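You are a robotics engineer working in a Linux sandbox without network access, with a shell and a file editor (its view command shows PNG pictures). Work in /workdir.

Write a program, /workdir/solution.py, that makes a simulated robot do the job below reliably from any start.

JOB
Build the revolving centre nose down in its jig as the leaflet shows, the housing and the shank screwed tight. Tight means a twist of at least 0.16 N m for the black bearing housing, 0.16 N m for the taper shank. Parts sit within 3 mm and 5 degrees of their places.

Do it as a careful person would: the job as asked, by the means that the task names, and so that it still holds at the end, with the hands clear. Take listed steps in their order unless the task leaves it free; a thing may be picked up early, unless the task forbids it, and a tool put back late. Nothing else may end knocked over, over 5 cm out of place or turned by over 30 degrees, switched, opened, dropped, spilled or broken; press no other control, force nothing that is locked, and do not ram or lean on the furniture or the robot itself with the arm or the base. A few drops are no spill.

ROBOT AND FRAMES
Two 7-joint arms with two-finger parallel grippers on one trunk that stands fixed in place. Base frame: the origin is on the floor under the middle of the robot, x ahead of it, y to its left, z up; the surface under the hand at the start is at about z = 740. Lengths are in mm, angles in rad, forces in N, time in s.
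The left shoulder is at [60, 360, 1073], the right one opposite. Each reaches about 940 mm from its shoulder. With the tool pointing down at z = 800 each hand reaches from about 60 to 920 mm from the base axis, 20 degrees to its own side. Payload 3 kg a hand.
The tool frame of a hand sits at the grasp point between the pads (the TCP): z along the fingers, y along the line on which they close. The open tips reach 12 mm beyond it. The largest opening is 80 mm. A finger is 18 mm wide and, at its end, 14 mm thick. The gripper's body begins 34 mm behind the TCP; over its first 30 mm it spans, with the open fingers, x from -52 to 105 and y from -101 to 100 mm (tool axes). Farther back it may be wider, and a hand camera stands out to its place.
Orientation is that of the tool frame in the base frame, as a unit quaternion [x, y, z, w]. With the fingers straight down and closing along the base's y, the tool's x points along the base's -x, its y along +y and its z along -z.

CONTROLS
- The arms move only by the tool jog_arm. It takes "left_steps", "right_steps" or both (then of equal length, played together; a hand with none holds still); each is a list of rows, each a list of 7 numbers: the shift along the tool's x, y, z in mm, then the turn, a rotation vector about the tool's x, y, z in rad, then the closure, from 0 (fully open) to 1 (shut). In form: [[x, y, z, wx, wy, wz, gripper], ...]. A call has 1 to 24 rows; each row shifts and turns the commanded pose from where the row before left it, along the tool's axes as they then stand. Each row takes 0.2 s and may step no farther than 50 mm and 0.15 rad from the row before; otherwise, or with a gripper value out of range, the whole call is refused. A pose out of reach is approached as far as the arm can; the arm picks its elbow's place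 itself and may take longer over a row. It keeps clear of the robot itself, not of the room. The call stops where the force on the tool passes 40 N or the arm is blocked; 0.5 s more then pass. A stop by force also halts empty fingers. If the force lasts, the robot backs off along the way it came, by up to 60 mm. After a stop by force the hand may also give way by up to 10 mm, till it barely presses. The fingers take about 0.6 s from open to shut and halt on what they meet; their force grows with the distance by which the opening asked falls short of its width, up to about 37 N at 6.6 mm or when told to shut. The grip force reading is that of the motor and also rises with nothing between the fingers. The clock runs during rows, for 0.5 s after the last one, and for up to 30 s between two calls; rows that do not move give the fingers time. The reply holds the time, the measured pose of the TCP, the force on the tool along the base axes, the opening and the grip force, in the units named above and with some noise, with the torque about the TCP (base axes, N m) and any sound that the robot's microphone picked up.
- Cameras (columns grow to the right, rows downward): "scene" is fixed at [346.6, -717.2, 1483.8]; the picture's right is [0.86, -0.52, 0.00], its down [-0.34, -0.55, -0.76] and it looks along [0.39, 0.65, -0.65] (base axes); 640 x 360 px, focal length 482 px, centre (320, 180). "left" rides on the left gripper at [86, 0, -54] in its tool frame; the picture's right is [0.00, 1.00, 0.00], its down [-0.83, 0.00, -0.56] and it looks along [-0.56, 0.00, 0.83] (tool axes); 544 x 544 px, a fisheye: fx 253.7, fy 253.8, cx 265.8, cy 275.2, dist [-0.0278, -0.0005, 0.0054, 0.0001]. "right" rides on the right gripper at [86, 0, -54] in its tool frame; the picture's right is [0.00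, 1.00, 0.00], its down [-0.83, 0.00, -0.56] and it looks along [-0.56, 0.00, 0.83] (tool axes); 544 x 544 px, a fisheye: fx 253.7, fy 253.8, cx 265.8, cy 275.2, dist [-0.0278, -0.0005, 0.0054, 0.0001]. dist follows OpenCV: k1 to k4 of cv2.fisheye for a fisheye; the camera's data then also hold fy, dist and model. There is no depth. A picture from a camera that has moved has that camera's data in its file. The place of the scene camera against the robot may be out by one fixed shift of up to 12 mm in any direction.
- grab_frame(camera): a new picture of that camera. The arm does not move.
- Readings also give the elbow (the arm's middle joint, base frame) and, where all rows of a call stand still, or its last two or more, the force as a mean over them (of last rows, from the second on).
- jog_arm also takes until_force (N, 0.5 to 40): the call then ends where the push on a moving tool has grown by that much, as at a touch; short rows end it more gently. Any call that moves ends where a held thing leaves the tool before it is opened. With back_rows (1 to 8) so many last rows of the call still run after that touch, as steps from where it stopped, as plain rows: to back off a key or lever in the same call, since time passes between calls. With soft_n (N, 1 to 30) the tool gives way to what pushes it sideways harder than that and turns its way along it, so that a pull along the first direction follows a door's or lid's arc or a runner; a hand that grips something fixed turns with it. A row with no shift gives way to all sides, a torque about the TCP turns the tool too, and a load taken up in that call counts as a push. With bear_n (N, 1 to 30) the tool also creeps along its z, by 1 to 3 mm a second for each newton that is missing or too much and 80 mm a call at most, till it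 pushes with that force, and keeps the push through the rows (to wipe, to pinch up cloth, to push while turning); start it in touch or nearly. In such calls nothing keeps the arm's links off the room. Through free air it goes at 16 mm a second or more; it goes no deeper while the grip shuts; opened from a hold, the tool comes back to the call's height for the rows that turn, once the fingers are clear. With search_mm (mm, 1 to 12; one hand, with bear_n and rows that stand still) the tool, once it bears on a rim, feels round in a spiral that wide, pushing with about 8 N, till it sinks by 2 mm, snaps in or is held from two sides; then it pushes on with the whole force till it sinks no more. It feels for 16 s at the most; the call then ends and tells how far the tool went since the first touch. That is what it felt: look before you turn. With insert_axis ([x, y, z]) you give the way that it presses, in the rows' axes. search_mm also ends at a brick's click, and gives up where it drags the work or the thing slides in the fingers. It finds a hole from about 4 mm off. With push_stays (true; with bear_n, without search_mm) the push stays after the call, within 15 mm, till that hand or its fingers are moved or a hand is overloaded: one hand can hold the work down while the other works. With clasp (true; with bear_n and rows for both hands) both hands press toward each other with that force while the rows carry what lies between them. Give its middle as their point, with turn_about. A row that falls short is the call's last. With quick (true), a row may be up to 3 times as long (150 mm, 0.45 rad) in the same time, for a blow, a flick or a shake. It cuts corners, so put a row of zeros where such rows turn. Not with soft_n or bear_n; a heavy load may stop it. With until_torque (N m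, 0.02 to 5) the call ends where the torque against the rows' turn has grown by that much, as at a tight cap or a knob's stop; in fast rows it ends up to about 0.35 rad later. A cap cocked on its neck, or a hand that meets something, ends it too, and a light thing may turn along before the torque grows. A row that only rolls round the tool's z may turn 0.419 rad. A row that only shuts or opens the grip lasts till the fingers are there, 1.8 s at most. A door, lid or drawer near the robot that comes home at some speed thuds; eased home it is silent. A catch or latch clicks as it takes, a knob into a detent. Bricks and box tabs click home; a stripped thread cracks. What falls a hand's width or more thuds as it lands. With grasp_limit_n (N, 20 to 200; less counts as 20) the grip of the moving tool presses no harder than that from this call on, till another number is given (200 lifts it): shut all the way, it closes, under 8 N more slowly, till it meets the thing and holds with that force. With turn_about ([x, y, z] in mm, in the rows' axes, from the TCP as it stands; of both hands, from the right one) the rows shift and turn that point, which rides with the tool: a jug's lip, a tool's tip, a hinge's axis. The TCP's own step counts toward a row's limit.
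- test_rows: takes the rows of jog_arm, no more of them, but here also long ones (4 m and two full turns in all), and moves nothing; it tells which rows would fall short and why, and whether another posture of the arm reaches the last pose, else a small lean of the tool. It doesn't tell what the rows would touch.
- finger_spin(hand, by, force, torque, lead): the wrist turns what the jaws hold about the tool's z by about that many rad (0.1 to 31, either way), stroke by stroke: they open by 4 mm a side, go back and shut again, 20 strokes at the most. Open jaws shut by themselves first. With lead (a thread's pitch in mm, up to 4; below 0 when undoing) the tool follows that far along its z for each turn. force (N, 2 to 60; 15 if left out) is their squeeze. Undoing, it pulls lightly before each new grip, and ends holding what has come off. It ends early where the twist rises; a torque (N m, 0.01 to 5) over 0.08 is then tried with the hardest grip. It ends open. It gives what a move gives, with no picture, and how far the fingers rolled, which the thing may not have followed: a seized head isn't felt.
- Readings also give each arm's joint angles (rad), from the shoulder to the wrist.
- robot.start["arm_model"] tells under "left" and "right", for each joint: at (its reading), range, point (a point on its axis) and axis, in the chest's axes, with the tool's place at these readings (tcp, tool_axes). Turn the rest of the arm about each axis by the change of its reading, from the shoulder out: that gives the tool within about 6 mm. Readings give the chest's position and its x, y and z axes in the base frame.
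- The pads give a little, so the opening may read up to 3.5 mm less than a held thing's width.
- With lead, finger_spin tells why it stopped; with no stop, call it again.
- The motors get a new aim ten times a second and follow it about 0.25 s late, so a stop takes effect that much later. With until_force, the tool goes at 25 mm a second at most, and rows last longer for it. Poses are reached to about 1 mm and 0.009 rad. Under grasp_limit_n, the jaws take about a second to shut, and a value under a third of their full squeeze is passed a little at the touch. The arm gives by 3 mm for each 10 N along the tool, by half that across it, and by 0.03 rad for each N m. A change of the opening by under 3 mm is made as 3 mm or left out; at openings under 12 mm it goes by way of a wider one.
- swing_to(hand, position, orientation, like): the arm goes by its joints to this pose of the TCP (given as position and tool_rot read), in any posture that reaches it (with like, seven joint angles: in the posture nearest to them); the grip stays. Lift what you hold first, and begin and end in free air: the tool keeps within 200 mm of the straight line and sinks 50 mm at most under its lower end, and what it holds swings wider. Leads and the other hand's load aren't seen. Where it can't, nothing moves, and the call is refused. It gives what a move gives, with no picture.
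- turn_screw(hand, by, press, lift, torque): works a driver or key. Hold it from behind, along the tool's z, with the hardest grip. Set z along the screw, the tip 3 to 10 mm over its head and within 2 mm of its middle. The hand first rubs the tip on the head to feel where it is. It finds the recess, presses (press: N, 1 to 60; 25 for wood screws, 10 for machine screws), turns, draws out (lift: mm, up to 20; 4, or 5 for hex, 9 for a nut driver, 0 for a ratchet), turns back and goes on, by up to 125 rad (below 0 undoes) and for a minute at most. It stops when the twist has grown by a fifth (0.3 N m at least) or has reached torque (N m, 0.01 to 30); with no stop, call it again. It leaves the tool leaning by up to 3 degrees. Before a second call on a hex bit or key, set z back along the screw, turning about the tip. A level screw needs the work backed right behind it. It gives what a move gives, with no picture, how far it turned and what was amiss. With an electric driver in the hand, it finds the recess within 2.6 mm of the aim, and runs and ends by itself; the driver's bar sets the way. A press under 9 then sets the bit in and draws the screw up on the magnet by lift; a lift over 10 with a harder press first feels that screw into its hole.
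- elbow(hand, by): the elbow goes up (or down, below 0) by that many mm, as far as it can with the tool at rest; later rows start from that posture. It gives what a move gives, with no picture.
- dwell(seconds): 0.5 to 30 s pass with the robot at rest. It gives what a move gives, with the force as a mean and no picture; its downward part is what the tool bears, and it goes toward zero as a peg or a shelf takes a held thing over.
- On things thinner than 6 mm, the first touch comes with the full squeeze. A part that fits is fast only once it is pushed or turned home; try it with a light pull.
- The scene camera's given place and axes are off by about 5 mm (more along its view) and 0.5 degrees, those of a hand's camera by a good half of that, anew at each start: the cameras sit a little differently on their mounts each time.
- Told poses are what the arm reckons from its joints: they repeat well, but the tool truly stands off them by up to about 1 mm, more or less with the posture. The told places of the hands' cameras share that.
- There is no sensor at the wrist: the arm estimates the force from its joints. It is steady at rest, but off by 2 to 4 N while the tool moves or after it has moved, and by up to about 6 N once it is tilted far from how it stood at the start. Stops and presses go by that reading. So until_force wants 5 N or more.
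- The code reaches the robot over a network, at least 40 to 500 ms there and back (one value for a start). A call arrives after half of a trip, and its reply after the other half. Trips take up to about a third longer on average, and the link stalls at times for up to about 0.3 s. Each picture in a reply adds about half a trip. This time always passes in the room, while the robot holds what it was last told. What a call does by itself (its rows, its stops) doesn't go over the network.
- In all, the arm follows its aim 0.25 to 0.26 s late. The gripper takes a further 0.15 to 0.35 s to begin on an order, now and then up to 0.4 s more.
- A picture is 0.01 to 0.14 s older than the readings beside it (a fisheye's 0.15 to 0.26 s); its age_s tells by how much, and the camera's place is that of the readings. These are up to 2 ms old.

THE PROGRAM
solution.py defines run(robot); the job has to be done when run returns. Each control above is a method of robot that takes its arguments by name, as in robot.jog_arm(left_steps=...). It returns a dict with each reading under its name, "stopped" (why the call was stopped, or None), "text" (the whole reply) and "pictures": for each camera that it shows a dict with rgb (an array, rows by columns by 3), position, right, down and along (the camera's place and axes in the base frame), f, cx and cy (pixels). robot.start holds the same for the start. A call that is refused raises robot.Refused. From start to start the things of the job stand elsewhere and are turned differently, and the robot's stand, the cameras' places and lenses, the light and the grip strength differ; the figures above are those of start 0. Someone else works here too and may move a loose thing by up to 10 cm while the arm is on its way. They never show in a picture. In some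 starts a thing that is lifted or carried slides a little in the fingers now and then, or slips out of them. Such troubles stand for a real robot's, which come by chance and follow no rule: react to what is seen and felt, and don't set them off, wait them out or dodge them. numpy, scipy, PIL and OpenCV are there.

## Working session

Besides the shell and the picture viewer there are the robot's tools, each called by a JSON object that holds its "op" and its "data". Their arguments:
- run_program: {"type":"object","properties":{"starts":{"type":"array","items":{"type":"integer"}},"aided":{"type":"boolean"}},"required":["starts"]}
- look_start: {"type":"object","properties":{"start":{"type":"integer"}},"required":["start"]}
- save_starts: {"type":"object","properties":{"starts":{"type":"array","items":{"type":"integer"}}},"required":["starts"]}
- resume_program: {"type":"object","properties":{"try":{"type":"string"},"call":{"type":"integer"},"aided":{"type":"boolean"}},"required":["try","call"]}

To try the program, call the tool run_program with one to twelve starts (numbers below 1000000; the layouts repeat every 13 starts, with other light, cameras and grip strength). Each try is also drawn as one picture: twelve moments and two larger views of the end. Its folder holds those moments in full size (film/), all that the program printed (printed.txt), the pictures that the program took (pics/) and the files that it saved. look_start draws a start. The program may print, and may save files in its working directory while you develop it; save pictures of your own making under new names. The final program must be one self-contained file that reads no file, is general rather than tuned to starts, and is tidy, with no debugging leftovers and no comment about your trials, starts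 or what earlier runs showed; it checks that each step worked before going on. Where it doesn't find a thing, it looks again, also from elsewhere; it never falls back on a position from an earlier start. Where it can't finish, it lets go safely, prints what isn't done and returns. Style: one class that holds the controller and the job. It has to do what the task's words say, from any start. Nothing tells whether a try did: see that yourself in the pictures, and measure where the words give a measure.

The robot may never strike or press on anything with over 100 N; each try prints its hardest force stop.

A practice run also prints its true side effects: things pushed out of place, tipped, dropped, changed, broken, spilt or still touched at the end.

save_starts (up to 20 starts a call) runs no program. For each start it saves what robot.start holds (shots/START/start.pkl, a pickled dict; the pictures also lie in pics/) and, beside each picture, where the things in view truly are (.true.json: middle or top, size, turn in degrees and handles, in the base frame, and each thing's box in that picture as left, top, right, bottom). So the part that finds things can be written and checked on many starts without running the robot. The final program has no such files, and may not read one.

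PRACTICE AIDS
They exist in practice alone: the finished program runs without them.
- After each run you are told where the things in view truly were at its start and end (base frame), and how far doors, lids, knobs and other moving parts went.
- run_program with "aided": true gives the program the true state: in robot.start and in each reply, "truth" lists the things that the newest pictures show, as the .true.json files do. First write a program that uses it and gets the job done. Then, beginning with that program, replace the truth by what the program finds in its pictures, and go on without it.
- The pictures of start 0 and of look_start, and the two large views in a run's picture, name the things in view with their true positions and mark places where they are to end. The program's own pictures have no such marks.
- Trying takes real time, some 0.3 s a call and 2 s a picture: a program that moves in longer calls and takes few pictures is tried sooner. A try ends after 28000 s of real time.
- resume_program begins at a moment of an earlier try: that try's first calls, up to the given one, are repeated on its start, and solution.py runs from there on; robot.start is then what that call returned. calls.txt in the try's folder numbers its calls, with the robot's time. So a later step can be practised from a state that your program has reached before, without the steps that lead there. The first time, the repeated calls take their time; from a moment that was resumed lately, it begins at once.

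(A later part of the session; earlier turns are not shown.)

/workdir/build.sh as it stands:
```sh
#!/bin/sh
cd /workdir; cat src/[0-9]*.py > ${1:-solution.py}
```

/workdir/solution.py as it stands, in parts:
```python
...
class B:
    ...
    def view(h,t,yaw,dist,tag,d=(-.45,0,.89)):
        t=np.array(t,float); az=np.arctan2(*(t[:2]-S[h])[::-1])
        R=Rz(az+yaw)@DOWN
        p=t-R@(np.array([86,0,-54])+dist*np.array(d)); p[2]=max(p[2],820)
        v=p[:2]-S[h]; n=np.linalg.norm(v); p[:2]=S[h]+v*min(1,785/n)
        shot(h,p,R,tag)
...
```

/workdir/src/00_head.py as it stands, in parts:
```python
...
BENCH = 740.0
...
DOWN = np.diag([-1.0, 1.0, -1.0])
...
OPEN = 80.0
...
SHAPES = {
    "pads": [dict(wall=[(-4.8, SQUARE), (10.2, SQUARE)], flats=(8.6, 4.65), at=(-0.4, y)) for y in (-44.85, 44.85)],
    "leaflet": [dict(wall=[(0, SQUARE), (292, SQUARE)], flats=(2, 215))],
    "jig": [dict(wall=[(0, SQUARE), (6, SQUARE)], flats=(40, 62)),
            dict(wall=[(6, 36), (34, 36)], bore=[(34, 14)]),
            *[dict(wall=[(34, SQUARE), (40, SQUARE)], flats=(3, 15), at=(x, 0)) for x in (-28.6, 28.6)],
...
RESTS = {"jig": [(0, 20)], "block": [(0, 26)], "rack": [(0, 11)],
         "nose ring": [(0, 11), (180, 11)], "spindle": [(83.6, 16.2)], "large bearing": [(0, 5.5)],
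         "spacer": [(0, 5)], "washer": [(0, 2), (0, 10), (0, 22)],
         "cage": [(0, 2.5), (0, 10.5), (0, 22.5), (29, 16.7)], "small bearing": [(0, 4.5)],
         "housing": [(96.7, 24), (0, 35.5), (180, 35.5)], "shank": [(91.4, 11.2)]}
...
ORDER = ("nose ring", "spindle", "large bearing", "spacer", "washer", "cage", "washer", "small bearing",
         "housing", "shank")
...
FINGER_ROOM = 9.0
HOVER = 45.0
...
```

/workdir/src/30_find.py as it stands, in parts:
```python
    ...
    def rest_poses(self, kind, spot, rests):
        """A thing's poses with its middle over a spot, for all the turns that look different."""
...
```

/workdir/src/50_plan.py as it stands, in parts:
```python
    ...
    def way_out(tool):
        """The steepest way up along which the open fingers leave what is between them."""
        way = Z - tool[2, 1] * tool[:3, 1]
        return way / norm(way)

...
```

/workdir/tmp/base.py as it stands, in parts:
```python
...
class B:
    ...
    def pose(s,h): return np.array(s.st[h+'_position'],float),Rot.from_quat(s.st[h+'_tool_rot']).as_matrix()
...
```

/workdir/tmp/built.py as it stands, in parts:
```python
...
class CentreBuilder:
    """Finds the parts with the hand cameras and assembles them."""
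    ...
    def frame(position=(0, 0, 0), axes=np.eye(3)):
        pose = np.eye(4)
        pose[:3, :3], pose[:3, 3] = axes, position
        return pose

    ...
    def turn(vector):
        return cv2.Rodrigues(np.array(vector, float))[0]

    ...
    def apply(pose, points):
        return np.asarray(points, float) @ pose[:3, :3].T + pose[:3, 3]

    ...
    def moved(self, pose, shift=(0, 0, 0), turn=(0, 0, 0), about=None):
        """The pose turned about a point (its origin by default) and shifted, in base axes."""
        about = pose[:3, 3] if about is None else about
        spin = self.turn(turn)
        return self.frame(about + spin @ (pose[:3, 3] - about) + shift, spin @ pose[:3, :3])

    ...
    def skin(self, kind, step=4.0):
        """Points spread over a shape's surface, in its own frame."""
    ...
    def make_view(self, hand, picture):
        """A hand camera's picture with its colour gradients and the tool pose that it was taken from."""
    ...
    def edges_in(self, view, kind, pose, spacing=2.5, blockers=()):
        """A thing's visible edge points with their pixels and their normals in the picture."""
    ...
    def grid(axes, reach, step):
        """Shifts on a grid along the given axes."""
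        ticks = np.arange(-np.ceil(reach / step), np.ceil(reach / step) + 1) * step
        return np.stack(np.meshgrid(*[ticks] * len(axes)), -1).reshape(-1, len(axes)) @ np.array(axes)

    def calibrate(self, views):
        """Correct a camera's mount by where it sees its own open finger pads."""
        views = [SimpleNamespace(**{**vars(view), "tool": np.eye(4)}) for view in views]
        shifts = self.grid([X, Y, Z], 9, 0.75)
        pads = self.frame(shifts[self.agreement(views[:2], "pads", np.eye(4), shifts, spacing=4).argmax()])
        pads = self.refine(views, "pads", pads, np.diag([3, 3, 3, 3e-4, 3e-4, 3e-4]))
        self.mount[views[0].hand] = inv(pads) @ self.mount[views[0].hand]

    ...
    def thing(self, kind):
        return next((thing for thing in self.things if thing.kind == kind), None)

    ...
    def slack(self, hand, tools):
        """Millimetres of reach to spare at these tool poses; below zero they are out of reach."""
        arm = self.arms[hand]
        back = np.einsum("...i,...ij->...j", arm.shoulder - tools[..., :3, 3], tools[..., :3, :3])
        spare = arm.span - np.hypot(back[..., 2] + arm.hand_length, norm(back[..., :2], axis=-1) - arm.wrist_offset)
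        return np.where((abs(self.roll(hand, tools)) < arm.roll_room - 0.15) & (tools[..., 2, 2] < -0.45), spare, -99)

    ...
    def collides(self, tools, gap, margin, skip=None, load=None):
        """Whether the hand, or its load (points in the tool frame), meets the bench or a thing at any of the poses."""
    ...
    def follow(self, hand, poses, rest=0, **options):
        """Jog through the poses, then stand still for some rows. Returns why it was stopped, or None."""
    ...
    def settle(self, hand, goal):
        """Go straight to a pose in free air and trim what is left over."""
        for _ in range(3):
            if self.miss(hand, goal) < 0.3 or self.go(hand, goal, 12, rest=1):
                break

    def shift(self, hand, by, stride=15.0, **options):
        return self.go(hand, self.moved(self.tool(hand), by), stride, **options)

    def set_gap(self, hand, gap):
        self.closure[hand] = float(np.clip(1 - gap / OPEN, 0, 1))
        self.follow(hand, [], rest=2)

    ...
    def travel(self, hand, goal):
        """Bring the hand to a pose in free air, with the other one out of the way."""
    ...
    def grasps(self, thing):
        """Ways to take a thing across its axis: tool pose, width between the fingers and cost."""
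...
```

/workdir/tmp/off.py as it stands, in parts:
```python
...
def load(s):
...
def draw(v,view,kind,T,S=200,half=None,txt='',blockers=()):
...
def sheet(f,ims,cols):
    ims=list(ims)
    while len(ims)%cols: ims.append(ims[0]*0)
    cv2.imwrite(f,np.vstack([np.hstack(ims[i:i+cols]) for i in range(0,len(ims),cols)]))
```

```bash
cd /workdir; cat src/40_move.py src/50_plan.py; cat tmp/off.py; cat tmp/plan.py; cat tmp/base.py
```

```text
    # ------------------------------------------------------------------ the arms

    def call(self, control, **arguments):
        reply = getattr(self.robot, control)(**arguments)
        self.state.update(reply)
        return reply

    def tool(self, hand):
        return self.frame(self.state[hand + "_position"], Rotation.from_quat(self.state[hand + "_tool_rot"]).as_matrix())

    def gap(self, hand):
        return self.state[hand + "_finger_gap"]

    def measure_arm(self, hand):
        """The few measures of an arm that decide what it reaches."""
        model = self.state["arm_model"][hand]
        points, ahead = np.array(model["point"]), np.array(model["tool_axes"][2])
        wrist = model["tcp"] - points[4]
        rolls = np.sort(np.array(model["range"][6]) * np.sign(ahead @ model["axis"][6]))
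        return SimpleNamespace(shoulder=self.state["chest position"] + points[0] @ np.array(self.state["chest axes"]),
                               span=norm(points[3] - points[0]) + norm(points[4] - points[3]),
                               hand_length=wrist @ ahead, wrist_offset=norm(np.cross(wrist, ahead)),
                               mid_roll=rolls.mean(), roll_room=np.ptp(rolls) / 2)

    def roll(self, hand, tools):
        """About how far the last joint stands from the middle of its range."""
        arm = self.arms[hand]
        back = np.einsum("...i,...ij->...j", arm.shoulder - tools[..., :3, 3], tools[..., :3, :3])
        return (np.arctan2(-back[..., 1], back[..., 0]) - arm.mid_roll + np.pi) % (2 * np.pi) - np.pi

    def slack(self, hand, tools):
        """Millimetres of reach to spare at these tool poses; below zero they are out of reach."""
        arm = self.arms[hand]
        back = np.einsum("...i,...ij->...j", arm.shoulder - tools[..., :3, 3], tools[..., :3, :3])
        spare = arm.span - np.hypot(back[..., 2] + arm.hand_length, norm(back[..., :2], axis=-1) - arm.wrist_offset)
        return np.where((abs(self.roll(hand, tools)) < arm.roll_room - 0.15) & (tools[..., 2, 2] < -0.45), spare, -99)

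    @staticmethod
    def hand_boxes(gap):
        """The hand as boxes in the tool frame: fingertips, fingers, body, its side box, camera, stalk and wrist."""
        g = gap / 2
        return np.array([[(-9.5, g, -7), (9.5, g + 14.5, 11.5)], [(-9.5, -g - 14.5, -7), (9.5, -g, 11.5)],
                         [(-11, g + 5, -34), (11, g + 27, -7)], [(-11, -g - 27, -34), (11, -g - 5, -7)],
                         [(-21, -101, -100), (21, 101, -34)], [(-52, -22, -100), (32, 22, -40)],
                         [(76, -12, -78), (106, 12, -47)], [(30, -6, -105), (90, 6, -64)],
                         [(-75, -75, -270), (75, 75, -105)]])

    def collides(self, tools, gap, margin, skip=None, load=None):
        """Whether the hand, or its load (points in the tool frame), meets the bench or a thing at any of the poses."""
        boxes = self.hand_boxes(gap)
        boxes += np.array([-1, 1])[:, None] * np.where(np.arange(len(boxes)) < 4, margin, margin + 4)[:, None, None]
        if load is not None:
            boxes = np.vstack([boxes, [[load.min(0) - margin, load.max(0) + margin]]])
        for tool in tools:
            if ((boxes[4:9] * tool[2, :3]).min(1).sum(1) + tool[2, 3] < BENCH).any():
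                return True
            for thing in self.things:
                if thing is not skip and not any(held and held.thing is thing for held in self.held.values()):
                    points = self.apply(inv(tool) @ thing.pose, self.skins[thing.kind])
                    near = (boxes[:, 0] < points.max(0)).all(1) & (boxes[:, 1] > points.min(0)).all(1)
                    if any(((points > low) & (points < high)).all(1).any() for low, high in boxes[near]):
                        return True
        return False

    def between(self, hand, start, end, stride=30.0):
        """Poses along a straight way, with the wrist rolling the way round that its range allows."""
        rolls = self.roll(hand, np.array([start, end])) + self.arms[hand].mid_roll
        lean = np.cross(start[:3, 2], end[:3, 2])
        lean *= np.arctan2(norm(lean), start[:3, 2] @ end[:3, 2]) / (norm(lean) + 1e-12)
        rest = (self.turn(lean) @ start[:3, :3]).T @ end[:3, 0]
        spin = np.arctan2(rest[1], rest[0])
        spin += 2 * np.pi * np.round((rolls[1] - rolls[0] - spin) / (2 * np.pi))
        shift = end[:3, 3] - start[:3, 3]
        count = int(max(norm(shift) / stride, np.hypot(1.3 * norm(lean), spin) / 0.14)) + 1
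        return [self.frame(start[:3, 3] + part * shift, self.turn(part * lean) @ start[:3, :3] @ self.turn(part * spin * Z))
                for part in np.arange(1, count + 1) / count]

    def follow(self, hand, poses, rest=0, **options):
        """Jog through the poses, then stand still for some rows. Returns why it was stopped, or None."""
        rows, last = [], self.tool(hand)
        for pose in poses:
            step, last = inv(last) @ pose, pose
            rows.append([*step[:3, 3].tolist(), *Rotation.from_matrix(step[:3, :3]).as_rotvec().tolist(), self.closure[hand]])
        rows += [[0.0] * 6 + [self.closure[hand]]] * rest
        for first in range(0, len(rows), 24):
            stopped = self.call("jog_arm", **{hand + "_steps": rows[first:first + 24]}, **options)["stopped"]
            if stopped:
                return stopped
        return None

    def miss(self, hand, goal):
        """How far the tool is from a pose, in millimetres; a turn counts as at a lever of 60 mm."""
        error = inv(self.tool(hand)) @ goal
        return max(norm(error[:3, 3]), 60 * Rotation.from_matrix(error[:3, :3]).magnitude())

    def go(self, hand, goal, stride=20.0, rest=0, **options):
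        return self.follow(hand, self.between(hand, self.tool(hand), goal, stride), rest, **options)

    def settle(self, hand, goal):
        """Go straight to a pose in free air and trim what is left over."""
        for _ in range(3):
            if self.miss(hand, goal) < 0.3 or self.go(hand, goal, 12, rest=1):
                break

    def shift(self, hand, by, stride=15.0, **options):
        return self.go(hand, self.moved(self.tool(hand), by), stride, **options)

    def set_gap(self, hand, gap):
        self.closure[hand] = float(np.clip(1 - gap / OPEN, 0, 1))
        self.follow(hand, [], rest=2)

    def route(self, hand, goal):
        """The lowest way to a pose that keeps the hand and its load clear of everything known, or None."""
        start, held = self.tool(hand), self.held[hand]
        load = self.apply(held.grip, self.skins[held.thing.kind]) if held else None
        gap = max(self.gap(hand), OPEN * (1 - self.closure[hand]))
        detours = sorted(product((0, 25, 50, 80, 120, 170, 230), (0, 50, 110, 190)), key=sum)
        for margin, (rise, retreat) in product((14, 5), detours):
            stops = [start]
            for end in (start, goal):
                inward = (self.arms[hand].shoulder - end[:3, 3]) * (1, 1, 0)
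                lift = max(start[2, 3], goal[2, 3]) + rise - end[2, 3]
                stops.append(self.moved(end, lift * Z + retreat * inward / norm(inward)))
            way = [pose for a, b in zip(stops, stops[1:] + [goal]) for pose in self.between(hand, a, b)]
            inner = [pose for pose in way if min(abs(pose - end).max() for end in (start, goal)) > 0.01]
            if self.slack(hand, np.array(way)).min() > 0 and not self.collides(inner, gap, margin, load=load):
                return way
        return None

    def travel(self, hand, goal):
        """Bring the hand to a pose in free air, with the other one out of the way."""
        other = HANDS[hand == HANDS[0]]
        if self.miss(other, self.home(other)) > 30 and norm(goal - self.home(hand)) > 1:
            self.travel(other, self.home(other))
        for _ in range(3):
            way = self.route(hand, goal)
            if way is None:
                raise RuntimeError(f"no clear way for the {hand} hand")
            stopped = self.follow(hand, way, rest=2)
            if stopped:
                raise RuntimeError(f"the {hand} hand was stopped on its way: {stopped}")
            if self.miss(hand, goal) < 4:
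                return
        raise RuntimeError(f"the {hand} hand fell short of its goal")

    def home(self, hand):
        shoulder = self.arms[hand].shoulder
        return self.frame((shoulder[0] + 420, 1.15 * shoulder[1], BENCH + 290), DOWN)

    def look(self, hand):
        return self.make_view(hand, self.robot.grab_frame(camera=hand)["pictures"][hand])

    # ------------------------------------------------------------------ planning

    def floor_under(self, thing):
        """The height below which the fingertips must not go next to a thing."""
        rack = self.thing("rack")
        x, y, _ = self.unapply(rack.pose, self.middle(thing.kind, thing.pose)) if rack else (SQUARE,) * 3
        lowest = self.apply(thing.pose, self.skins[thing.kind])[:, 2].min()
        return BENCH + 8 * (abs(x) < 26 and abs(y) < 106 and lowest > BENCH + 4)

    def grasps(self, thing):
        """Ways to take a thing across its axis: tool pose, width between the fingers and cost."""
        kind, pose, floor = thing.kind, thing.pose, self.floor_under(thing)
        standing, short = abs(pose[2, 2]) > 0.7, self.length(kind) < 30
        for height, width, cost in GRIPS[kind]:
            for spin, lean in product(np.arange(0, 360, 15 if standing else 7.5), np.arange(-180, 180, 7.5)):
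                if kind == "nose ring" and (width == 50 and spin % 180 != 90 or width == 58 and 30 < spin % 180 < 150):
                    continue
                axes = pose[:3, :3] @ self.turn(Z * np.radians(spin)) @ self.turn(Y * np.radians(lean)) @ DOWN
                if axes[2, 2] > -0.45 or abs(axes[2, 1]) > 0.62:
                    continue
                contact = np.array([-np.clip(18 * axes[2, 0], -5, 5), 0, 8] if short else [0, 0, 3])
                tool = self.frame(self.apply(pose, height * Z) - axes @ contact, axes)
                tips = (self.hand_boxes(width + FINGER_ROOM)[:2] * axes[2]).min(1).sum(1).min() + tool[2, 3]
                lift = max(0, floor + (0.5 if short else 1.5) - tips) / self.way_out(tool)[2]
                if lift < (3.5 if short else 6):
                    yield self.moved(tool, lift * self.way_out(tool)), width, cost + 2 * abs(axes[2, 1]) + 0.03 * lift

    @staticmethod
    def way_out(tool):
        """The steepest way up along which the open fingers leave what is between them."""
        way = Z - tool[2, 1] * tool[:3, 1]
        return way / norm(way)

    def strain(self, hand, tools):
        """How awkward these tool poses are for the arm; infinite where it can't get there."""
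        slack = self.slack(hand, tools)
        cost = (2 * np.arccos(np.clip(-tools[..., 2, 2], -1, 1)) ** 2 + 0.6 * (tools[..., 2, 2] > -0.999)
                + 0.5 * (self.roll(hand, tools) / 2.7) ** 4 + 6 / (np.maximum(slack, 0) + 3))
        return np.where(slack > 2, cost, np.inf)

    def plan(self, thing, goal, drop=20.0, end_on=False, hands=HANDS):
        """The easiest way to carry a thing to a goal pose that it enters from drop mm above, or None.

        The goal's turn about its own axis is free, except for the flats of the nose ring in the jig.
        With end_on the tool has to lie along the thing's axis.
        """
        keyed = thing.kind == "nose ring" and goal[2, 3] > BENCH + 25
        goals = np.array([goal @ self.frame(axes=self.turn(Z * spin))
                          for spin in np.radians(np.arange(0, 360, 180 if keyed else 7.5 if goal[2, 2] < 0.7 else 15))])
        grasps = [grasp for grasp in self.grasps(thing) if not end_on or grasp[0][:3, 2] @ thing.pose[:3, 2] < -0.999]
        if not grasps:
            return None
        picks, widths, costs = map(np.array, zip(*grasps))
        places = goals[None] @ (inv(thing.pose) @ picks)[:, None]
        above = self.frame(drop * Z)
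        totals = np.array([(costs + self.strain(hand, picks))[:, None]
                           + np.maximum(self.strain(hand, places), self.strain(hand, above @ places)) for hand in hands])
        own, pick_clear = self.apply(thing.pose, self.skins[thing.kind]), {}
        for flat in np.argsort(totals, axis=None)[:np.isfinite(totals).sum()]:
            h, i, j = np.unravel_index(flat, totals.shape)
            pick, place, gap = picks[i], places[i, j], widths[i] + FINGER_ROOM
            if i not in pick_clear:
                x, _, z = self.unapply(pick, own).T
                pick_clear[i] = not ((z < -32) & (abs(x) < 23)).any() and not self.collides(
                    [self.moved(pick, up * self.way_out(pick)) for up in (0, 20, HOVER)], gap, 1.5, thing)
            if pick_clear[i] and not self.collides([self.frame(4 * Z) @ place, above @ place], gap, 1.0, thing):
                return SimpleNamespace(hand=hands[h], pick=pick, place=place, goal=goals[j], width=widths[i],
                                       cost=totals[h, i, j])
        return None

    def free_spots(self, thing):
        """Clear places on the bench that both arms reach well, the best first."""
        taken = np.any([self.footprint(other, 0) for other in self.things if other is not thing], 0)
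        room = MAP_STEP * cv2.distanceTransform((~taken).astype(np.uint8), cv2.DIST_L2, 5)
        wish = (620, np.clip(thing.pose[1, 3], -300, -20), BENCH)
        merit = np.minimum(room, 110) - 0.2 * norm(MAP - wish, axis=-1)
        merit[(room < self.length(thing.kind) / 2 + 30) | (abs(MAP[..., 0] - 670) > 70)] = -np.inf
        for _ in range(6):
            peak = np.unravel_index(merit.argmax(), merit.shape)
            if np.isfinite(merit[peak]):
                yield MAP[peak]
            merit[norm(MAP - MAP[peak], axis=-1) < 70] = -np.inf

    def uprights(self, thing):
        """Where a part goes next on its way into the jig: goal, height of the way in, and whether it is its seat."""
        kind = thing.kind
        if kind == "shank" and thing.pose[2, 2] < 0.9:
            block = self.thing("block")
            return [(block.pose @ self.frame(SHANK_HOLE), 25, False)] if block else []
        if kind == "housing" and thing.pose[2, 2] < 0.9:
            return [(self.frame((*spot[:2], BENCH)), 20, False) for spot in self.free_spots(thing)][:3]
        seat = self.seat()
        return [(seat, self.entry(kind) - seat[2, 3] + 12, True)]

    def onward(self, thing):
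        """A plan that brings a part to its seat or stands it up, or None."""
        for goal, drop, final in self.uprights(thing):
            plan = self.plan(thing, goal, drop, final and thing.kind in THREADS)
            if plan:
                plan.final = final
                return plan
        return None

    def next_move(self, thing):
        """The plan for a part: straight on if that is easy, else to a place on the bench from which it is."""
        direct = self.onward(thing)
        easy = EASY_STANDING if thing.pose[2, 2] > 0.7 else EASY_LYING
        if direct and direct.cost < easy:
            return direct
        rest = (0, self.length(thing.kind) / 2) if thing.pose[2, 2] > 0.7 else RESTS[thing.kind][0]
        for spot in self.free_spots(thing):
            relays = []
            for yaw in np.radians(np.arange(0, 360, 45) if rest[0] else [0]):
                there = self.rest_pose(thing.kind, spot, rest, yaw)
                first, here = self.plan(thing, there), thing.pose
                thing.pose = there
                second = first and self.onward(thing)
                thing.pose = here
                if second and second.cost < easy:
                    first.final = False
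                    relays.append((first.cost + second.cost, first))
            if relays:
                return min(relays, key=lambda relay: relay[0])[1]
        return direct

    def seat(self):
        """The pose in which the next part belongs."""
        return self.thing("jig").pose @ self.frame(SEATS[self.done] * Z)

    def entry(self, kind):
        """The height at which a part's lower end first meets the assembly."""
        tops = [self.apply(thing.pose, Z * self.length(thing.kind))[2] for thing in self.things
                if not thing.loose and thing.kind in ("jig", *ORDER)]
        return max(tops)

import sys,glob,pickle,time,json,re
exec(compile(''.join(open(f).read() for f in sorted(glob.glob('/workdir/src/[0-9]*.py'))),'/workdir/tmp/built.py','exec'))
open('/workdir/tmp/built.py','w').write(''.join(open(f).read() for f in sorted(glob.glob('/workdir/src/[0-9]*.py'))))
np.set_printoptions(precision=2,suppress=True,linewidth=200)
NAMES={'bronze nose ring':'nose ring','pointed spindle':'spindle','large ball bearing':'large bearing','bronze spacer':'spacer','black thrust washer':'washer','ball cage':'cage','small ball bearing':'small bearing','black bearing housing':'housing','taper shank':'shank'}
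def load(s):
    st,D=pickle.load(open(f'/workdir/runs/005_start{s}/data.pkl','rb'))
    v=CentreBuilder(SimpleNamespace(start=st))
    W=[v.make_view(h,st['pictures'][h]) for h in('left','right')]
    for w in W: w.tag='start'; w.truth=st['truth']
    for o in D:
        w=v.make_view(o['hand'],o['pictures'][o['hand']]); w.tag=NAMES.get(o['tag'],o['tag']); w.truth=o['truth']; W.append(w)
    for h in('left','right'): v.calibrate([w for w in W if w.hand==h and w.tag=='survey'])
    return v,W,[(NAMES[t['name']],t) for t in st['truth'] if t['name'] in NAMES]
def draw(v,view,kind,T,S=200,half=None,txt='',blockers=()):
    P,uv,n=v.edges_in(view,kind,T,2.5,blockers)
    if not len(uv): return np.zeros((S,S,3),np.uint8)
    c=(uv.max(0)+uv.min(0))/2; half=half or (uv.max(0)-uv.min(0)).max()/2*1.2+3; s=S/2/half
    A=np.array([[s,0,S/2-s*c[0]],[0,s,S/2-s*c[1]]])
    im=cv2.warpAffine(np.ascontiguousarray(view.lens['rgb'][...,::-1]),A,(S,S),flags=cv2.INTER_CUBIC); im=(255*np.clip(im/200.,0,1)**.7).astype(np.uint8)
    for p in uv@A[:,:2].T+A[:,2]: cv2.circle(im,tuple((p*16).astype(int).tolist()),8,(255,255,0),-1,cv2.LINE_AA,4)
    cv2.putText(im,txt,(2,12),0,.4,(0,255,255),1)
    return im
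def sheet(f,ims,cols):
    ims=list(ims)
    while len(ims)%cols: ims.append(ims[0]*0)
    cv2.imwrite(f,np.vstack([np.hstack(ims[i:i+cols]) for i in range(0,len(ims),cols)]))
from off import *
for s in [int(a) for a in sys.argv[1:]]:
    st=pickle.load(open(f'/workdir/shots/{s}/start.pkl','rb')); v=CentreBuilder(SimpleNamespace(start=st)); v.things=pickle.load(open(f'things{s}.pkl','rb'))
    t0=time.time();o=''
    for k in ORDER:
        th=next(t for t in v.things if t.kind==k and t.loose); o+=f' | {k[:5]}:'
        for n in range(4):
            p=v.next_move(th)
            if not p: o+=' NONE'; th.pose=v.seat(); break
            tl=lambda T:np.degrees(np.arccos(min(1,-T[2,2])))
            o+=f' {p.hand[0].upper()}{tl(p.pick):.0f}>{tl(p.place):.0f} s{v.slack(p.hand,p.pick):.0f} c{p.cost:.1f}'; th.pose=p.goal
            if p.final: break
        th.loose=False; v.done+=1
    print(s,f'{time.time()-t0:.0f}s',o,flush=True)
import numpy as np, time, json, pickle
from scipy.spatial.transform import Rotation as Rot
import cv2
DOWN=np.array([[-1,0,0],[0,1,0],[0,0,-1.]])
def Rz(a): return Rot.from_rotvec([0,0,a]).as_matrix()
def Ry(a): return Rot.from_rotvec([0,a,0]).as_matrix()
def Rx(a): return Rot.from_rotvec([a,0,0]).as_matrix()
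class B:
    def __init__(s,robot):
        s.r=robot; s.st=dict(robot.start); s.g={'left':0,'right':0}; s.n=0
        for h in s.g:
            if s.st[h+'_grip_force']>5: s.g[h]=1
            else: s.g[h]=float(np.clip(1-s.st[h+'_finger_gap']/80,0,1))
    def call(s,name,verbose=False,**k):
        t=time.time()
        o=getattr(s.r,name)(**k)
        s.st.update({a:b for a,b in o.items() if b is not None or a=='stopped'})
        if verbose: print(name,'%.2fs'%(time.time()-t),list(o.get('pictures',{})),'\n',o['text'])
        elif o.get('stopped'): print(name,'STOPPED',o['stopped'])
        return o
    def pose(s,h): return np.array(s.st[h+'_position'],float),Rot.from_quat(s.st[h+'_tool_rot']).as_matrix()
    def rows(s,h,p,R=None,step=40,astep=.14,g=None):
        p0,R0=s.pose(h); R=R0 if R is None else R; p=np.array(p,float)
        w=Rot.from_matrix(R0.T@R).as_rotvec()
        n=int(max(1,np.ceil(np.linalg.norm(p-p0)/step),np.ceil(np.linalg.norm(w)/astep)))
        if g is not None: s.g[h]=g
        out=[]
        for i in range(n):
            Ri=R0@Rot.from_rotvec(w*i/n).as_matrix()
            out.append([float(v) for v in (*(Ri.T@(p-p0)/n),*(w/n),s.g[h])])
        return out
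    def move(s,h,p,R=None,step=40,astep=.14,g=None,**k):
        rows=s.rows(h,p,R,step,astep,g)
        for i in range(0,len(rows),24):
            o=s.call('jog_arm',**{h+'_steps':rows[i:i+24]},**k)
            if o['stopped']: break
        return o
    def still(s,h,n=1,g=None,**k):
        if g is not None: s.g[h]=g
        return s.call('jog_arm',**{h+'_steps':[[0,0,0,0,0,0,s.g[h]]]*n},**k)
    def swing(s,h,p,R,**k):
        try: return s.call('swing_to',hand=h,position=[float(v) for v in p],orientation=[float(v) for v in Rot.from_matrix(R).as_quat()],**k)
        except s.r.Refused as e: print('refused',e)
    def snap(s,c,name=None):
        o=s.call('grab_frame',camera=c); p=o['pictures'][c]
        name=name or 'x%02d_%s'%(s.n,c); s.n+=1
        cv2.imwrite(name+'.png',np.asarray(p['rgb'])[...,::-1])
        json.dump({k:(v.tolist() if hasattr(v,'tolist') else v) for k,v in p.items() if k!='rgb'},open(name+'.json','w'))
        return o
    def show(s,h,tag=''):
        print(tag,'t',s.st['t'],*[(k,s.st[h+'_'+k]) for k in('position','tool_rot','force','ft_torque','finger_gap','grip_force','joint angles')])
```

```bash
cd /workdir; ls; ls runs; python3 -c "
import pickle
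st=pickle.load(open('shots/0/start.pkl','rb'))
print(st.keys())
print(st['text'][:1500])
"; cat shots/0/pics/*scene*.true.json | python3 -c "
import json,sys
d=json.load(sys.stdin)
for t in (d if isinstance(d,list) else d.get('things',d)): print(t)"
```

```text
build.sh
pics
runs
shots
solution.py
src
start0
tmp
002_start1
003_start0
004_start0
005_start1
005_start10
005_start11
005_start12
005_start2
005_start3
005_start4
005_start5
005_start6
005_start7
005_start8
005_start9
dict_keys(['stopped', 'text', 't', 'left_position', 'left_tool_rot', 'left_force', 'left_ft_torque', 'left_finger_gap', 'left_grip_force', 'left_joint angles', 'left_elbow', 'right_position', 'right_tool_rot', 'right_force', 'right_ft_torque', 'right_finger_gap', 'right_grip_force', 'right_joint angles', 'right_elbow', 'chest position', 'chest axes', 'pictures', 'arm_model'])
t: 0.0
left_position: [525.9, 291.9, 1066.1]
left_tool_rot: [0.0, 1.0, 0.0, 0.0]
left_force: [0.0, 0.0, 0.0]
left_ft_torque: [0.0, 0.0, 0.0]
left_finger_gap: 79.9
left_grip_force: 0.1
left_joint angles: [0.037, -0.223, 0.105, 2.332, 0.026, 1.031, 0.124]
left_elbow: [69.9, 350.9, 1398.9]
right_position: [631.3, -187.1, 1098.8]
right_tool_rot: [0.0, 1.0, 0.0, 0.0]
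right_force: [0.0, 0.0, 0.0]
right_ft_torque: [0.0, 0.0, 0.0]
right_finger_gap: 79.9
right_grip_force: 0.1
right_joint angles: [0.208, 0.129, 0.091, 1.833, -0.014, 1.18, 0.302]
right_elbow: [177.9, -327.1, 1375.9]
chest position: [-0.1, 0.1, 1072.9]
chest axes: [[1.0, 0.0, 0.0], [0.0, 1.0, 0.0], [0.0, 0.0, 1.0]]
{'name': 'bronze nose ring', 'centre': [605.0, 271.0, 751.0], 'size': [58.0, 50.0, 22.0], 'yaw': -101.0, 'tilt': 0, 'foot_top_z': [740.0, 762.0], 'box': [190, 143, 213, 162]}
{'name': 'pointed spindle', 'centre': [860.0, -155.0, 756.0], 'size': [32.0, 32.0, 98.0], 'yaw': -170.0, 'tilt': 84, 'foot_top_z': [730.0, 782.0], 'box': [370, 202, 405, 227]}
{'name': 'large ball bearing', 'centre': [852.0, -56.0, 745.0], 'size': [35.0, 35.0, 11.0], 'yaw': 168.0, 'tilt': 0, 'foot_top_z': [740.0, 751.0], 'box': [349, 185, 364, 199]}
{'name': 'bronze spacer', 'centre': [737.0, 92.0, 745.0], 'size': [23.0, 23.0, 10.0], 'yaw': 121.0, 'tilt': 0, 'foot_top_z': [740.0, 750.0], 'box': [276, 169, 286, 178]}
{'name': 'black thrust washer', 'centre': [805.0, 190.0, 762.0], 'size': [28.0, 28.0, 4.0], 'yaw': -90.0, 'tilt': 0, 'foot_top_z': [760.0, 764.0], 'box': [281, 135, 292, 143]}
{'name': 'ball cage', 'centre': [811.0, 95.0, 750.0], 'size': [28.0, 28.0, 5.0], 'yaw': -86.0, 'tilt': 0, 'foot_top_z': [748.0, 753.0], 'box': [302, 157, 313, 166]}
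{'name': 'black thrust washer', 'centre': [805.0, 50.0, 762.0], 'size': [28.0, 28.0, 4.0], 'yaw': -90.0, 'tilt': 0, 'foot_top_z': [760.0, 764.0], 'box': [309, 164, 320, 173]}
{'name': 'small ball bearing', 'centre': [840.0, 292.0, 744.0], 'size': [28.0, 28.0, 9.0], 'yaw': -153.0, 'tilt': 0, 'foot_top_z': [740.0, 749.0], 'box': [275, 118, 285, 126]}
{'name': 'black bearing housing', 'centre': [778.0, -274.0, 764.0], 'size': [50.0, 50.0, 71.0], 'yaw': -147.0, 'tilt': 97, 'foot_top_z': [735.0, 794.0], 'box': [375, 240, 409, 284]}
{'name': 'taper shank', 'centre': [841.0, -411.0, 751.0], 'size': [24.0, 24.0, 85.0], 'yaw': 62.0, 'tilt': 91, 'foot_top_z': [738.0, 764.0], 'box': [454, 282, 478, 326]}
```

View /workdir/start0/pics/000_scene.png

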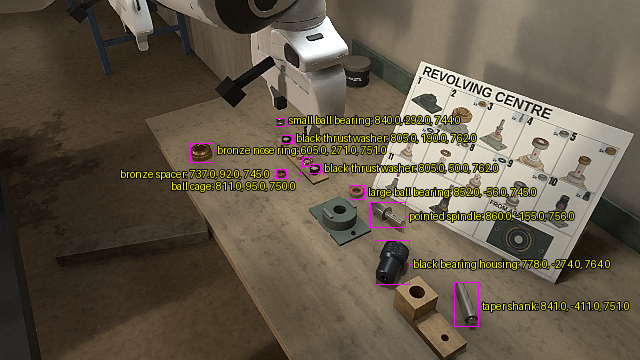

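```bash
cd /workdir/tmp; cat > dbg.py <<'E'
from off import *
for s in (1,3,8,9,11,12,2):
    st=pickle.load(open(f'/workdir/shots/{s}/start.pkl','rb')); v=CentreBuilder(SimpleNamespace(start=st)); v.things=pickle.load(open(f'things{s}.pkl','rb'))
    th=v.thing('nose ring'); print(s,th.pose[:3,3],th.pose[:3,2],th.pose[:3,0],len(list(v.grasps(th))), v.thing('jig').pose[:3,3],v.thing('jig').pose[:3,0])
print(v.arms)
E
OMP_NUM_THREADS=1 python3 dbg.py; cat det.py close.py
```

```text
1 [593.12 -56.3  762.  ] [ 0.  0. -1.] [-0.58 -0.82 -0.  ] 612 [ 769.46 -110.08  740.  ] [1. 0. 0.]
3 [ 641.49 -188.47  762.  ] [ 0.  0. -1.] [-0.75 -0.66 -0.  ] 612 [769.44  -9.84 740.  ] [1. 0. 0.]
8 [675.54 -80.76 762.  ] [ 0.  0. -1.] [-0.96 -0.29 -0.  ] 612 [769.5   -9.35 740.  ] [1. 0. 0.]
9 [632.18  76.41 762.  ] [ 0.  0. -1.] [-0.51 -0.86 -0.  ] 612 [768.84 -10.09 740.  ] [1. 0. 0.]
11 [ 630.09 -170.21  762.  ] [ 0. -0. -1.] [-0.95  0.33 -0.  ] 612 [ 771.46 -109.1   740.  ] [1. 0. 0.]
12 [634.79 143.63 762.  ] [ 0. -0. -1.] [-0.95  0.31 -0.  ] 612 [ 767.91 -211.52  740.  ] [1. 0. 0.]
2 [846.51 383.7  740.  ] [0. 0. 1.] [ 0.09 -1.    0.  ] 612 [769.96 -10.62 740.  ] [1.   0.01 0.  ]
{'right': namespace(shoulder=array([  59.96, -360.02, 1073.1 ]), span=np.float64(719.280493945414), hand_length=np.float64(206.99234), wrist_offset=np.float64(88.02739861386456), mid_roll=np.float64(-0.7854000000000001), roll_room=np.float64(2.86234)), 'left': namespace(shoulder=array([  60.24,  359.98, 1073.1 ]), span=np.float64(719.4332711824164), hand_length=np.float64(207.02473), wrist_offset=np.float64(87.99697578200116), mid_roll=np.float64(0.7854000000000001), roll_room=np.float64(2.86234))}
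from off import *
out={}
for s in [int(a) for a in sys.argv[1:]]:
    v,W,T=load(s); t=time.time()
    v.take_stock([w for w in W if w.tag in('survey','start')],ORDER)
    o=f'{s} {time.time()-t:.0f}s '
    for th in v.things:
        c=v.middle(th.kind,th.pose)
        if th.kind=='leaflet': o+=f"leaf{v.apply(th.pose,(88,0,39))[:2].round()} {np.degrees(np.arctan2(th.pose[1,0],th.pose[0,0]))-90:.0f}|";continue
        alt=max([f.score for f in v.findings if f.kind==th.kind and all(norm(v.middle(f.kind,f.pose)-v.middle(u.kind,u.pose))>12 for u in v.things if u.kind==th.kind)],default=0)
        if th.loose: o+=f"{th.kind[:5]} {min(norm(c-t['centre']) for k,t in T if k==th.kind):.1f} {th.score:.2f}/{alt:.2f}|"
        else: o+=f"{th.kind}{c[:2].round()} {th.score:.2f}/{alt:.2f}|"
    print(o.replace('0.','.'),len(v.things),flush=True); pickle.dump(v.things,open(f'things{s}.pkl','wb'))
from off import *
import collections
ims=collections.defaultdict(list);R=collections.defaultdict(list);prof=collections.defaultdict(list);E=collections.defaultdict(list)
for s in range(1,13):
    v,W,T=load(s); things=pickle.load(open(f'things{s}.pkl','rb'))
    for k,t in T:
        ws=[w for w in W if w.tag==(k if k!='washer' else 'rack')]; c=np.array(t['centre'])
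        ws=[w for w in ws if v.in_sight(w,c)]
        if not ws: continue
        rests=[r for r in RESTS[k] if abs(r[0]-t['tilt'])<5 and abs(BENCH+r[1]-c[2])<3]
        P,sc=v.search(ws,k,v.rest_poses(k,c,rests),v.grid([X,Y],4,.5),tries=4)
        E[k].append([*(v.middle(k,P)-c)[:2],sc]); ims[k].append(draw(v,ws[0],k,P,160,txt=f'{s} {sc:.2f}'))
        for w in ws:
            P1=v.refine([w],k,P,ON_BENCH,reaches=(1,1))
            pts,J,o,wt=v.misfit(w,k,P1,2); L=v.unapply(P1,pts); Jl=J@P1[:3,:3]; r=norm(L[:,:2],axis=1)
            R[k].append(np.column_stack([L[:,2],r,Jl[:,2],(Jl[:,:2]*L[:,:2]).sum(1)/r,o,wt]))
            if v.length(k)<20:
                an=np.linspace(0,6.28,60);rr=np.arange(6,19,.5)[:,None]
                q=v.apply(P1,np.stack([rr*np.cos(an),rr*np.sin(an),v.length(k)+0*an*rr],-1))
                uv=v.project(w,q); prof[k].append(np.sqrt((v.sample(w.dx,uv)**2+v.sample(w.dy,uv)**2).sum(2)).mean(1))
for k in E:
    e=np.array(E[k]); print(k,'err max',abs(e[:,:2]).max(0),'score',e[:,2].min().round(2),np.median(e[:,2]).round(2))
    a=np.vstack(R[k]); o=''
    for h,r in SHAPES[k][0]['wall']+SHAPES[k][0].get('bore',[])+SHAPES[k][0].get('marks',[]):
        m=(abs(a[:,0]-h)<1e-3)&(abs(a[:,1]-r)<1e-3)
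        if m.sum()>20: x=np.linalg.lstsq(a[m,2:4]*a[m,5:],a[m,4]*a[m,5],rcond=None)[0]; o+=f'({h},{r})->({h+x[0]:.1f},{r+x[1]:.1f}) w{a[m,5].mean():.2f} '
    print('   ',o)
    if prof[k]: print('   ',' '.join(f'{r}:{g*100:.0f}' for r,g in zip(np.arange(6,19,.5),np.mean(prof[k],0))))
sheet('a.png',[i for k in('spindle','shank','cage','small bearing') for i in ims[k]],12)
```

```bash
cd /workdir/tmp; cat > dbg.py <<'E'
from off import *
ims=[]
for s in range(1,13):
    v,W,T=load(s); t=dict(T)['nose ring']; print(s,t['centre'],t['tilt'],t['yaw'],end=' | ')
    w=[w for w in W if w.tag=='nose ring'][0]
    c=[t for t in w.truth if 'nose' in t['name']][0]['centre']
    ims.append(draw(v,w,'spacer',v.frame(np.array(c)-(0,0,5)),160,half=75,txt=str(s)))
sheet('a.png',ims,6)
E
OMP_NUM_THREADS=1 python3 dbg.py
```

```text
1 [594.0, -56.0, 751.0] 0 144.0 | 2 [848.0, 385.0, 751.0] 0 -170.0 | 3 [643.0, -187.0, 751.0] 0 134.0 | 4 [740.0, -255.0, 751.0] 0 164.0 | 5 [625.0, -64.0, 751.0] 0 101.0 | 6 [615.0, 76.0, 751.0] 0 88.0 | 7 [847.0, -253.0, 751.0] 0 152.0 | 8 [675.0, -81.0, 751.0] 0 -76.0 | 9 [633.0, 77.0, 751.0] 0 -28.0 | 10 [828.0, -230.0, 751.0] 0 84.0 | 11 [629.0, -171.0, 751.0] 0 68.0 | 12 [635.0, 145.0, 751.0] 0 71.0 | 
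```

View /workdir/tmp/a.png

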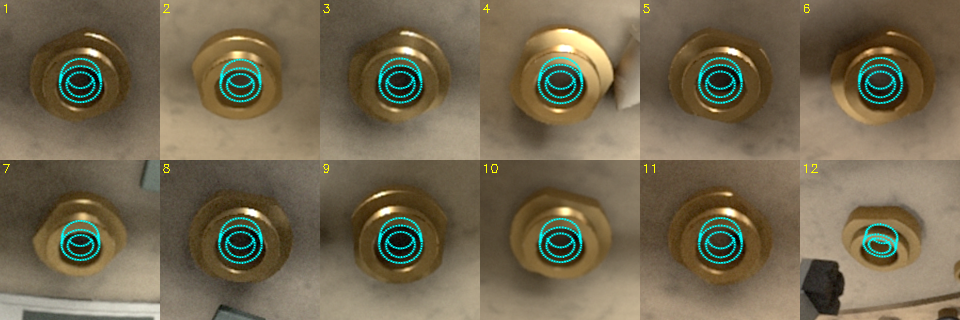

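```bash
cd /workdir; sed -i 's/"nose ring": \[(0, 11), (180, 11)\]/"nose ring": [(0, 11)]/' src/00_head.py
cat > src/60_job.py <<'E'
    # ------------------------------------------------------------------ looking

    def survey(self):
        """Photograph the whole bench and find the fixtures and the parts that are still loose."""
        views = []
        for hand, sides in (("right", (-520, -300, -80)), ("left", (320, 100))):
            self.set_gap(hand, OPEN)
            fresh = hand not in self.mount
            for y in sides:
                self.travel(hand, self.frame((720, y, BENCH + 240), DOWN))
                views.append(self.look(hand))
            if fresh:
                self.calibrate(views[-len(sides):])
        self.take_stock(views, ORDER[self.done:])

    def two_views(self, hand, pose):
        """A picture from beside a tool pose and one from the pose itself, where the hand stays."""
        gap = self.gap(hand)
        level = np.cross(pose[:3, 1], Z) / norm(np.cross(pose[:3, 1], Z))
        besides = [self.moved(pose, self.turn(Z * angle) @ level * 70 + rise * Z)
                   for rise in (0, 30) for angle in np.radians([0, 45, -45, 90, -90, 135, -135, 180])]
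        views = []
        for stop in [b for b in besides if self.slack(hand, b) > 3 and not self.collides([b], gap, 8)][:1] + [pose]:
            self.travel(hand, stop)
            views.append(self.look(hand))
        return views

    def blockers(self, thing):
        middle = self.middle(thing.kind, thing.pose)
        return [(other.kind, other.pose) for other in self.things if other is not thing and other.kind != "leaflet"
                and norm(self.apply(other.pose, self.skins[other.kind]) - middle, axis=1).min() < 70]

    def inspect(self, thing, plan):
        """Measure a part from close by. False if it isn't there."""
        views = self.two_views(plan.hand, self.moved(plan.pick, HOVER * self.way_out(plan.pick)))
        kind, spot = thing.kind, self.middle(thing.kind, thing.pose)
        pose, score = self.search(views, kind, self.rest_poses(kind, spot, RESTS[kind]), self.grid([X, Y], 12, 0.75),
                                  blockers=self.blockers(thing), tries=4)
        if score < 0.15:
            return False
        thing.pose = pose
        return True

    def check_hold(self, hand, view):
        """Measure how the part sits between the fingers."""
        held = self.held[hand]
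        kind, tool = held.thing.kind, view.tool
        pose = tool @ held.grip
        across, closing, along = tool[:3, :3].T
        freedom = np.array([[*across, 0, 0, 0], [*(0.15 * along), 0, 0, 0], [0, 0, 0, *(0.02 * closing)]])
        pose, score = self.search([view], kind, [pose], self.grid([across], 3, 0.5), freedom)
        held.grip = inv(tool) @ pose

    # ------------------------------------------------------------------ handling

    def pick(self, thing, plan):
        """Take a part and lift it. False if the fingers didn't get it."""
        hand, out = plan.hand, self.way_out(plan.pick)
        self.set_gap(hand, plan.width + FINGER_ROOM)
        self.travel(hand, self.moved(plan.pick, HOVER * out))
        self.settle(hand, self.moved(plan.pick, 25 * out))
        self.go(hand, plan.pick, 5, until_force=8)
        self.set_gap(hand, 0)
        grip = inv(self.tool(hand)) @ thing.pose
        self.shift(hand, HOVER * out)
        if abs(self.gap(hand) + 1 - plan.width) > 4:
            return False
        middle = self.middle(thing.kind, grip)
        grip = self.moved(grip, -middle[1] * Y, np.cross(Y, grip[:3, 2]) * grip[1, 2], middle)
        self.held[hand] = SimpleNamespace(thing=thing, grip=grip)
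        return True

    def put(self, thing, plan):
        hand, held = plan.hand, self.held[plan.hand]
        self.travel(hand, self.frame(plan.drop * Z) @ plan.place)
        self.check_hold(hand, self.look(hand))
        place = plan.goal @ inv(held.grip)
        self.settle(hand, self.frame((plan.drop - 6) * Z) @ place)
        self.go(hand, self.frame(-2 * Z) @ place, 4, until_force=7)
        if self.tool(hand)[2, 3] - place[2, 3] > 3:
            self.follow(hand, [], rest=2, bear_n=10, search_mm=4, insert_axis=(-self.tool(hand)[2, :3]).tolist())
            self.shift(hand, (place[2, 3] - 2 - self.tool(hand)[2, 3]) * Z, 4, until_force=7)
        self.look(hand)
        self.set_gap(hand, plan.width + FINGER_ROOM)
        self.held[hand], thing.pose = None, plan.goal
        self.shift(hand, max(plan.drop, HOVER) * Z)
        self.follow(hand, [], rest=1)
        self.look(hand)

    def fit_next(self):
        thing = next(thing for thing in self.things if thing.loose and thing.kind == ORDER[self.done])
        for _ in range(4):
            plan = self.next_move(thing)
            if not (thing.kind == "shank" and thing.pose[2, 2] > 0.9):
                assert self.inspect(thing, plan)
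            plan = self.next_move(thing)
            assert self.pick(thing, plan)
            self.put(thing, plan)
            if plan.final:
                thing.loose = False
                self.done += 1
                return

    def run(self):
        if not self.things:
            self.survey()
        while self.done < len(ORDER):
            self.fit_next()


def run(robot):
    CentreBuilder(robot).run()
E
python3 - <<'E'
import re
p='/workdir/src/50_plan.py'; s=open(p).read()
s=s.replace("""width=widths[i],
                                       cost=totals[h, i, j])""","""width=widths[i],
                                       drop=drop, cost=totals[h, i, j])""")
open(p,'w').write(s)
p='/workdir/src/30_find.py'; s=open(p).read()
s=''.join(l for l in s.splitlines(True) if '#DEV' not in l)
open(p,'w').write(s)
E
cat > src/dev.py <<'E'


# ---- development wrapper (never part of the final file)
import pickle, time, traceback, os
np.set_printoptions(precision=2, suppress=True, linewidth=200)
NAMES={'bronze nose ring':'nose ring','pointed spindle':'spindle','large ball bearing':'large bearing','bronze spacer':'spacer','black thrust washer':'washer','ball cage':'cage','small ball bearing':'small bearing','black bearing housing':'housing','taper shank':'shank'}
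def tilt(T): return np.degrees(np.arccos(np.clip(abs(T[2,2]),0,1)))
def draw(v,view,kind,T,S=200,half=None,txt='',blockers=()):
    P,uv,n=v.edges_in(view,kind,T,3.5,blockers)
    if not len(uv): return np.zeros((S,S,3),np.uint8)
    c=(uv.max(0)+uv.min(0))/2; half=half or (uv.max(0)-uv.min(0)).max()/2*1.3+6; s=S/2/half
    A=np.array([[s,0,S/2-s*c[0]],[0,s,S/2-s*c[1]]])
    im=cv2.warpAffine(np.ascontiguousarray(np.asarray(view.lens['rgb'])[...,::-1]),A,(S,S),flags=cv2.INTER_CUBIC); im=(255*np.clip(im/200.,0,1)**.7).astype(np.uint8)
    for p in uv@A[:,:2].T+A[:,2]: cv2.circle(im,tuple((p*16).astype(int).tolist()),8,(255,255,0),-1,cv2.LINE_AA,4)
    cv2.putText(im,txt,(2,12),0,.4,(0,255,255),1)
    return im
class Stop(BaseException): pass
class Dev(CentreBuilder):
    def __init__(s,robot,resume=None):
        s.n=0; s.logf=open('log.txt','w'); s.shots=[]; s.crops=[]; s.depth=0; s.truth=None; s.stop_at=99; s.quiet=False
        if resume:
            d=pickle.load(open(resume,'rb')); s.robot=robot; s.__dict__.update(d); s.state.update(robot.start); s.skins={k:s.skin(k) for k in SHAPES}
        else: super().__init__(robot)
    def log(s,*a): print(*a,file=s.logf,flush=True)
    def dump(s):
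        d={k:v for k,v in s.__dict__.items() if k not in('robot','logf','shots','crops','skins','stop_at','depth')}
        d['state']={k:v for k,v in s.state.items() if k!='pictures'}
        pickle.dump(d,open(f'state{s.n}.pkl','wb')); s.log(f'## state{s.n} done={s.done}')
    def call(s,control,**k):
        s.n+=1; r=super().call(control,**k); h=k.get('hand') or ('left' if 'left_steps' in k else 'right')
        o={a:(np.round(b,2).tolist() if not isinstance(b,str) else b) for a,b in k.items() if not a.endswith('steps') and a!='hand'}
        extra=[l for l in r['text'].splitlines() if not l.startswith(('left_','right_','t:','chest','left joints','right joints'))]
        s.log('   ',s.n,h[0].upper(),control if control!='jog_arm' else len(k[h+'_steps']),o or '',f"t{r['t']:.0f}",r[h+'_position'],f'{tilt(s.tool(h)):.0f}d F',r[h+'_force'],'gap',r[h+'_finger_gap'],r[h+'_grip_force'],'STOP '+str(r['stopped']) if r['stopped'] else '',' / '.join(extra) if o else '')
        return r
    def look(s,hand):
        s.n+=1; r=s.robot.grab_frame(camera=hand); w=s.make_view(hand,r['pictures'][hand]); w.n=s.n; s.truth=r.get('truth') or s.truth
        s.shots.append(dict(n=s.n,hand=hand,picture=r['pictures'][hand],gap=s.gap(hand),truth=r.get('truth'),done=s.done)); s.log('   ',s.n,'look',hand); return w
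    def true(s,kind,c):
        ts=[t for t in s.truth or [] if NAMES.get(t['name'])==kind]
        if not ts: return ''
        t=min(ts,key=lambda t:norm(t['centre']-c)); return f"true {t['centre']} tilt {t['tilt']} yaw {t['yaw']}"
    def take_stock(s,*a,**k):
        s.quiet=True; super().take_stock(*a,**k); s.quiet=False
        s.log('stock',[(t.kind,s.middle(t.kind,t.pose).round().tolist(),round(float(getattr(t,'score',0)),2)) for t in s.things])
    def search(s,views,kind,poses,*a,**k):
        P,sc=super().search(views,kind,poses,*a,**k)
        if not s.quiet:
            c=s.middle(kind,P); s.log(f'  fit#{len(s.crops)}',kind,c,'d',c-s.middle(kind,poses[0]),f'tilt {tilt(P):.1f} score {sc:.2f}',s.true(kind,c))
            s.crops.append(draw(s,views[-1],kind,P,txt=f'#{len(s.crops)} c{getattr(views[-1],"n",0)} {sc:.2f}'))
        return P,sc
    def next_move(s,thing,*a,**k):
        t=time.process_time(); p=super().next_move(thing,*a,**k)
        s.log('  plan',thing.kind,f'{time.process_time()-t:.1f}s',p and f'{p.hand} {tilt(p.pick):.0f}>{tilt(p.place):.0f} w{p.width} cost {p.cost:.1f} pick {p.pick[:3,3]} place {p.place[:3,3]} final {p.final}')
        return p
    def fit_next(s):
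        s.dump()
        if s.done>=s.stop_at: raise Stop()
        return super().fit_next()
    def finish(s):
        pickle.dump(dict(shots=s.shots,mount=s.mount,told=s.told_mount,things=s.things),open('shots.pkl','wb'))
        for k in range(0,len(s.crops),24):
            ims=s.crops[k:k+24]; ims+=[ims[0]*0]*(-len(ims)%6)
            cv2.imwrite(f'fits{k//24}.png',np.vstack([np.hstack(ims[i:i+6]) for i in range(0,len(ims),6)]))
def wrap(name):
    def f(s,*a,**k):
        s.log(' >',name); r=getattr(CentreBuilder,name)(s,*a,**k)
        if isinstance(r,(bool,float,np.bool_,str)): s.log(' <',name,r)
        return r
    setattr(Dev,name,f)
for name in ('survey','inspect','pick','put','check_hold','check_seat','screw','press','lower','release','aim'):
    if hasattr(CentreBuilder,name): wrap(name)
def run(robot):
    v=Dev(robot,RESUME); v.stop_at=STOP_AT; t=time.time()
    try: (globals().get('script') or Dev.run)(v)
    except Stop: pass
    except Exception: print(traceback.format_exc()[-900:])
    v.finish(); print(f'done {v.done} calls {v.n} real {time.time()-t:.0f}s')
E
cat > dev.sh <<'E'
#!/bin/sh
# dev.sh [stop_at] [resume state file] [script file]: development build (with logging) -> solution.py
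cd /workdir; cat src/[0-9]*.py src/dev.py > solution.py
echo "STOP_AT=${1:-99}" >> solution.py
if [ -n "$2" ]; then echo "RESUME='/workdir/$2'" >> solution.py; else echo "RESUME=None" >> solution.py; fi
[ -n "$3" ] && cat $3 >> solution.py
python3 -m py_compile solution.py
E
chmod +x dev.sh; ./dev.sh 3
```

```text
(no output)
```

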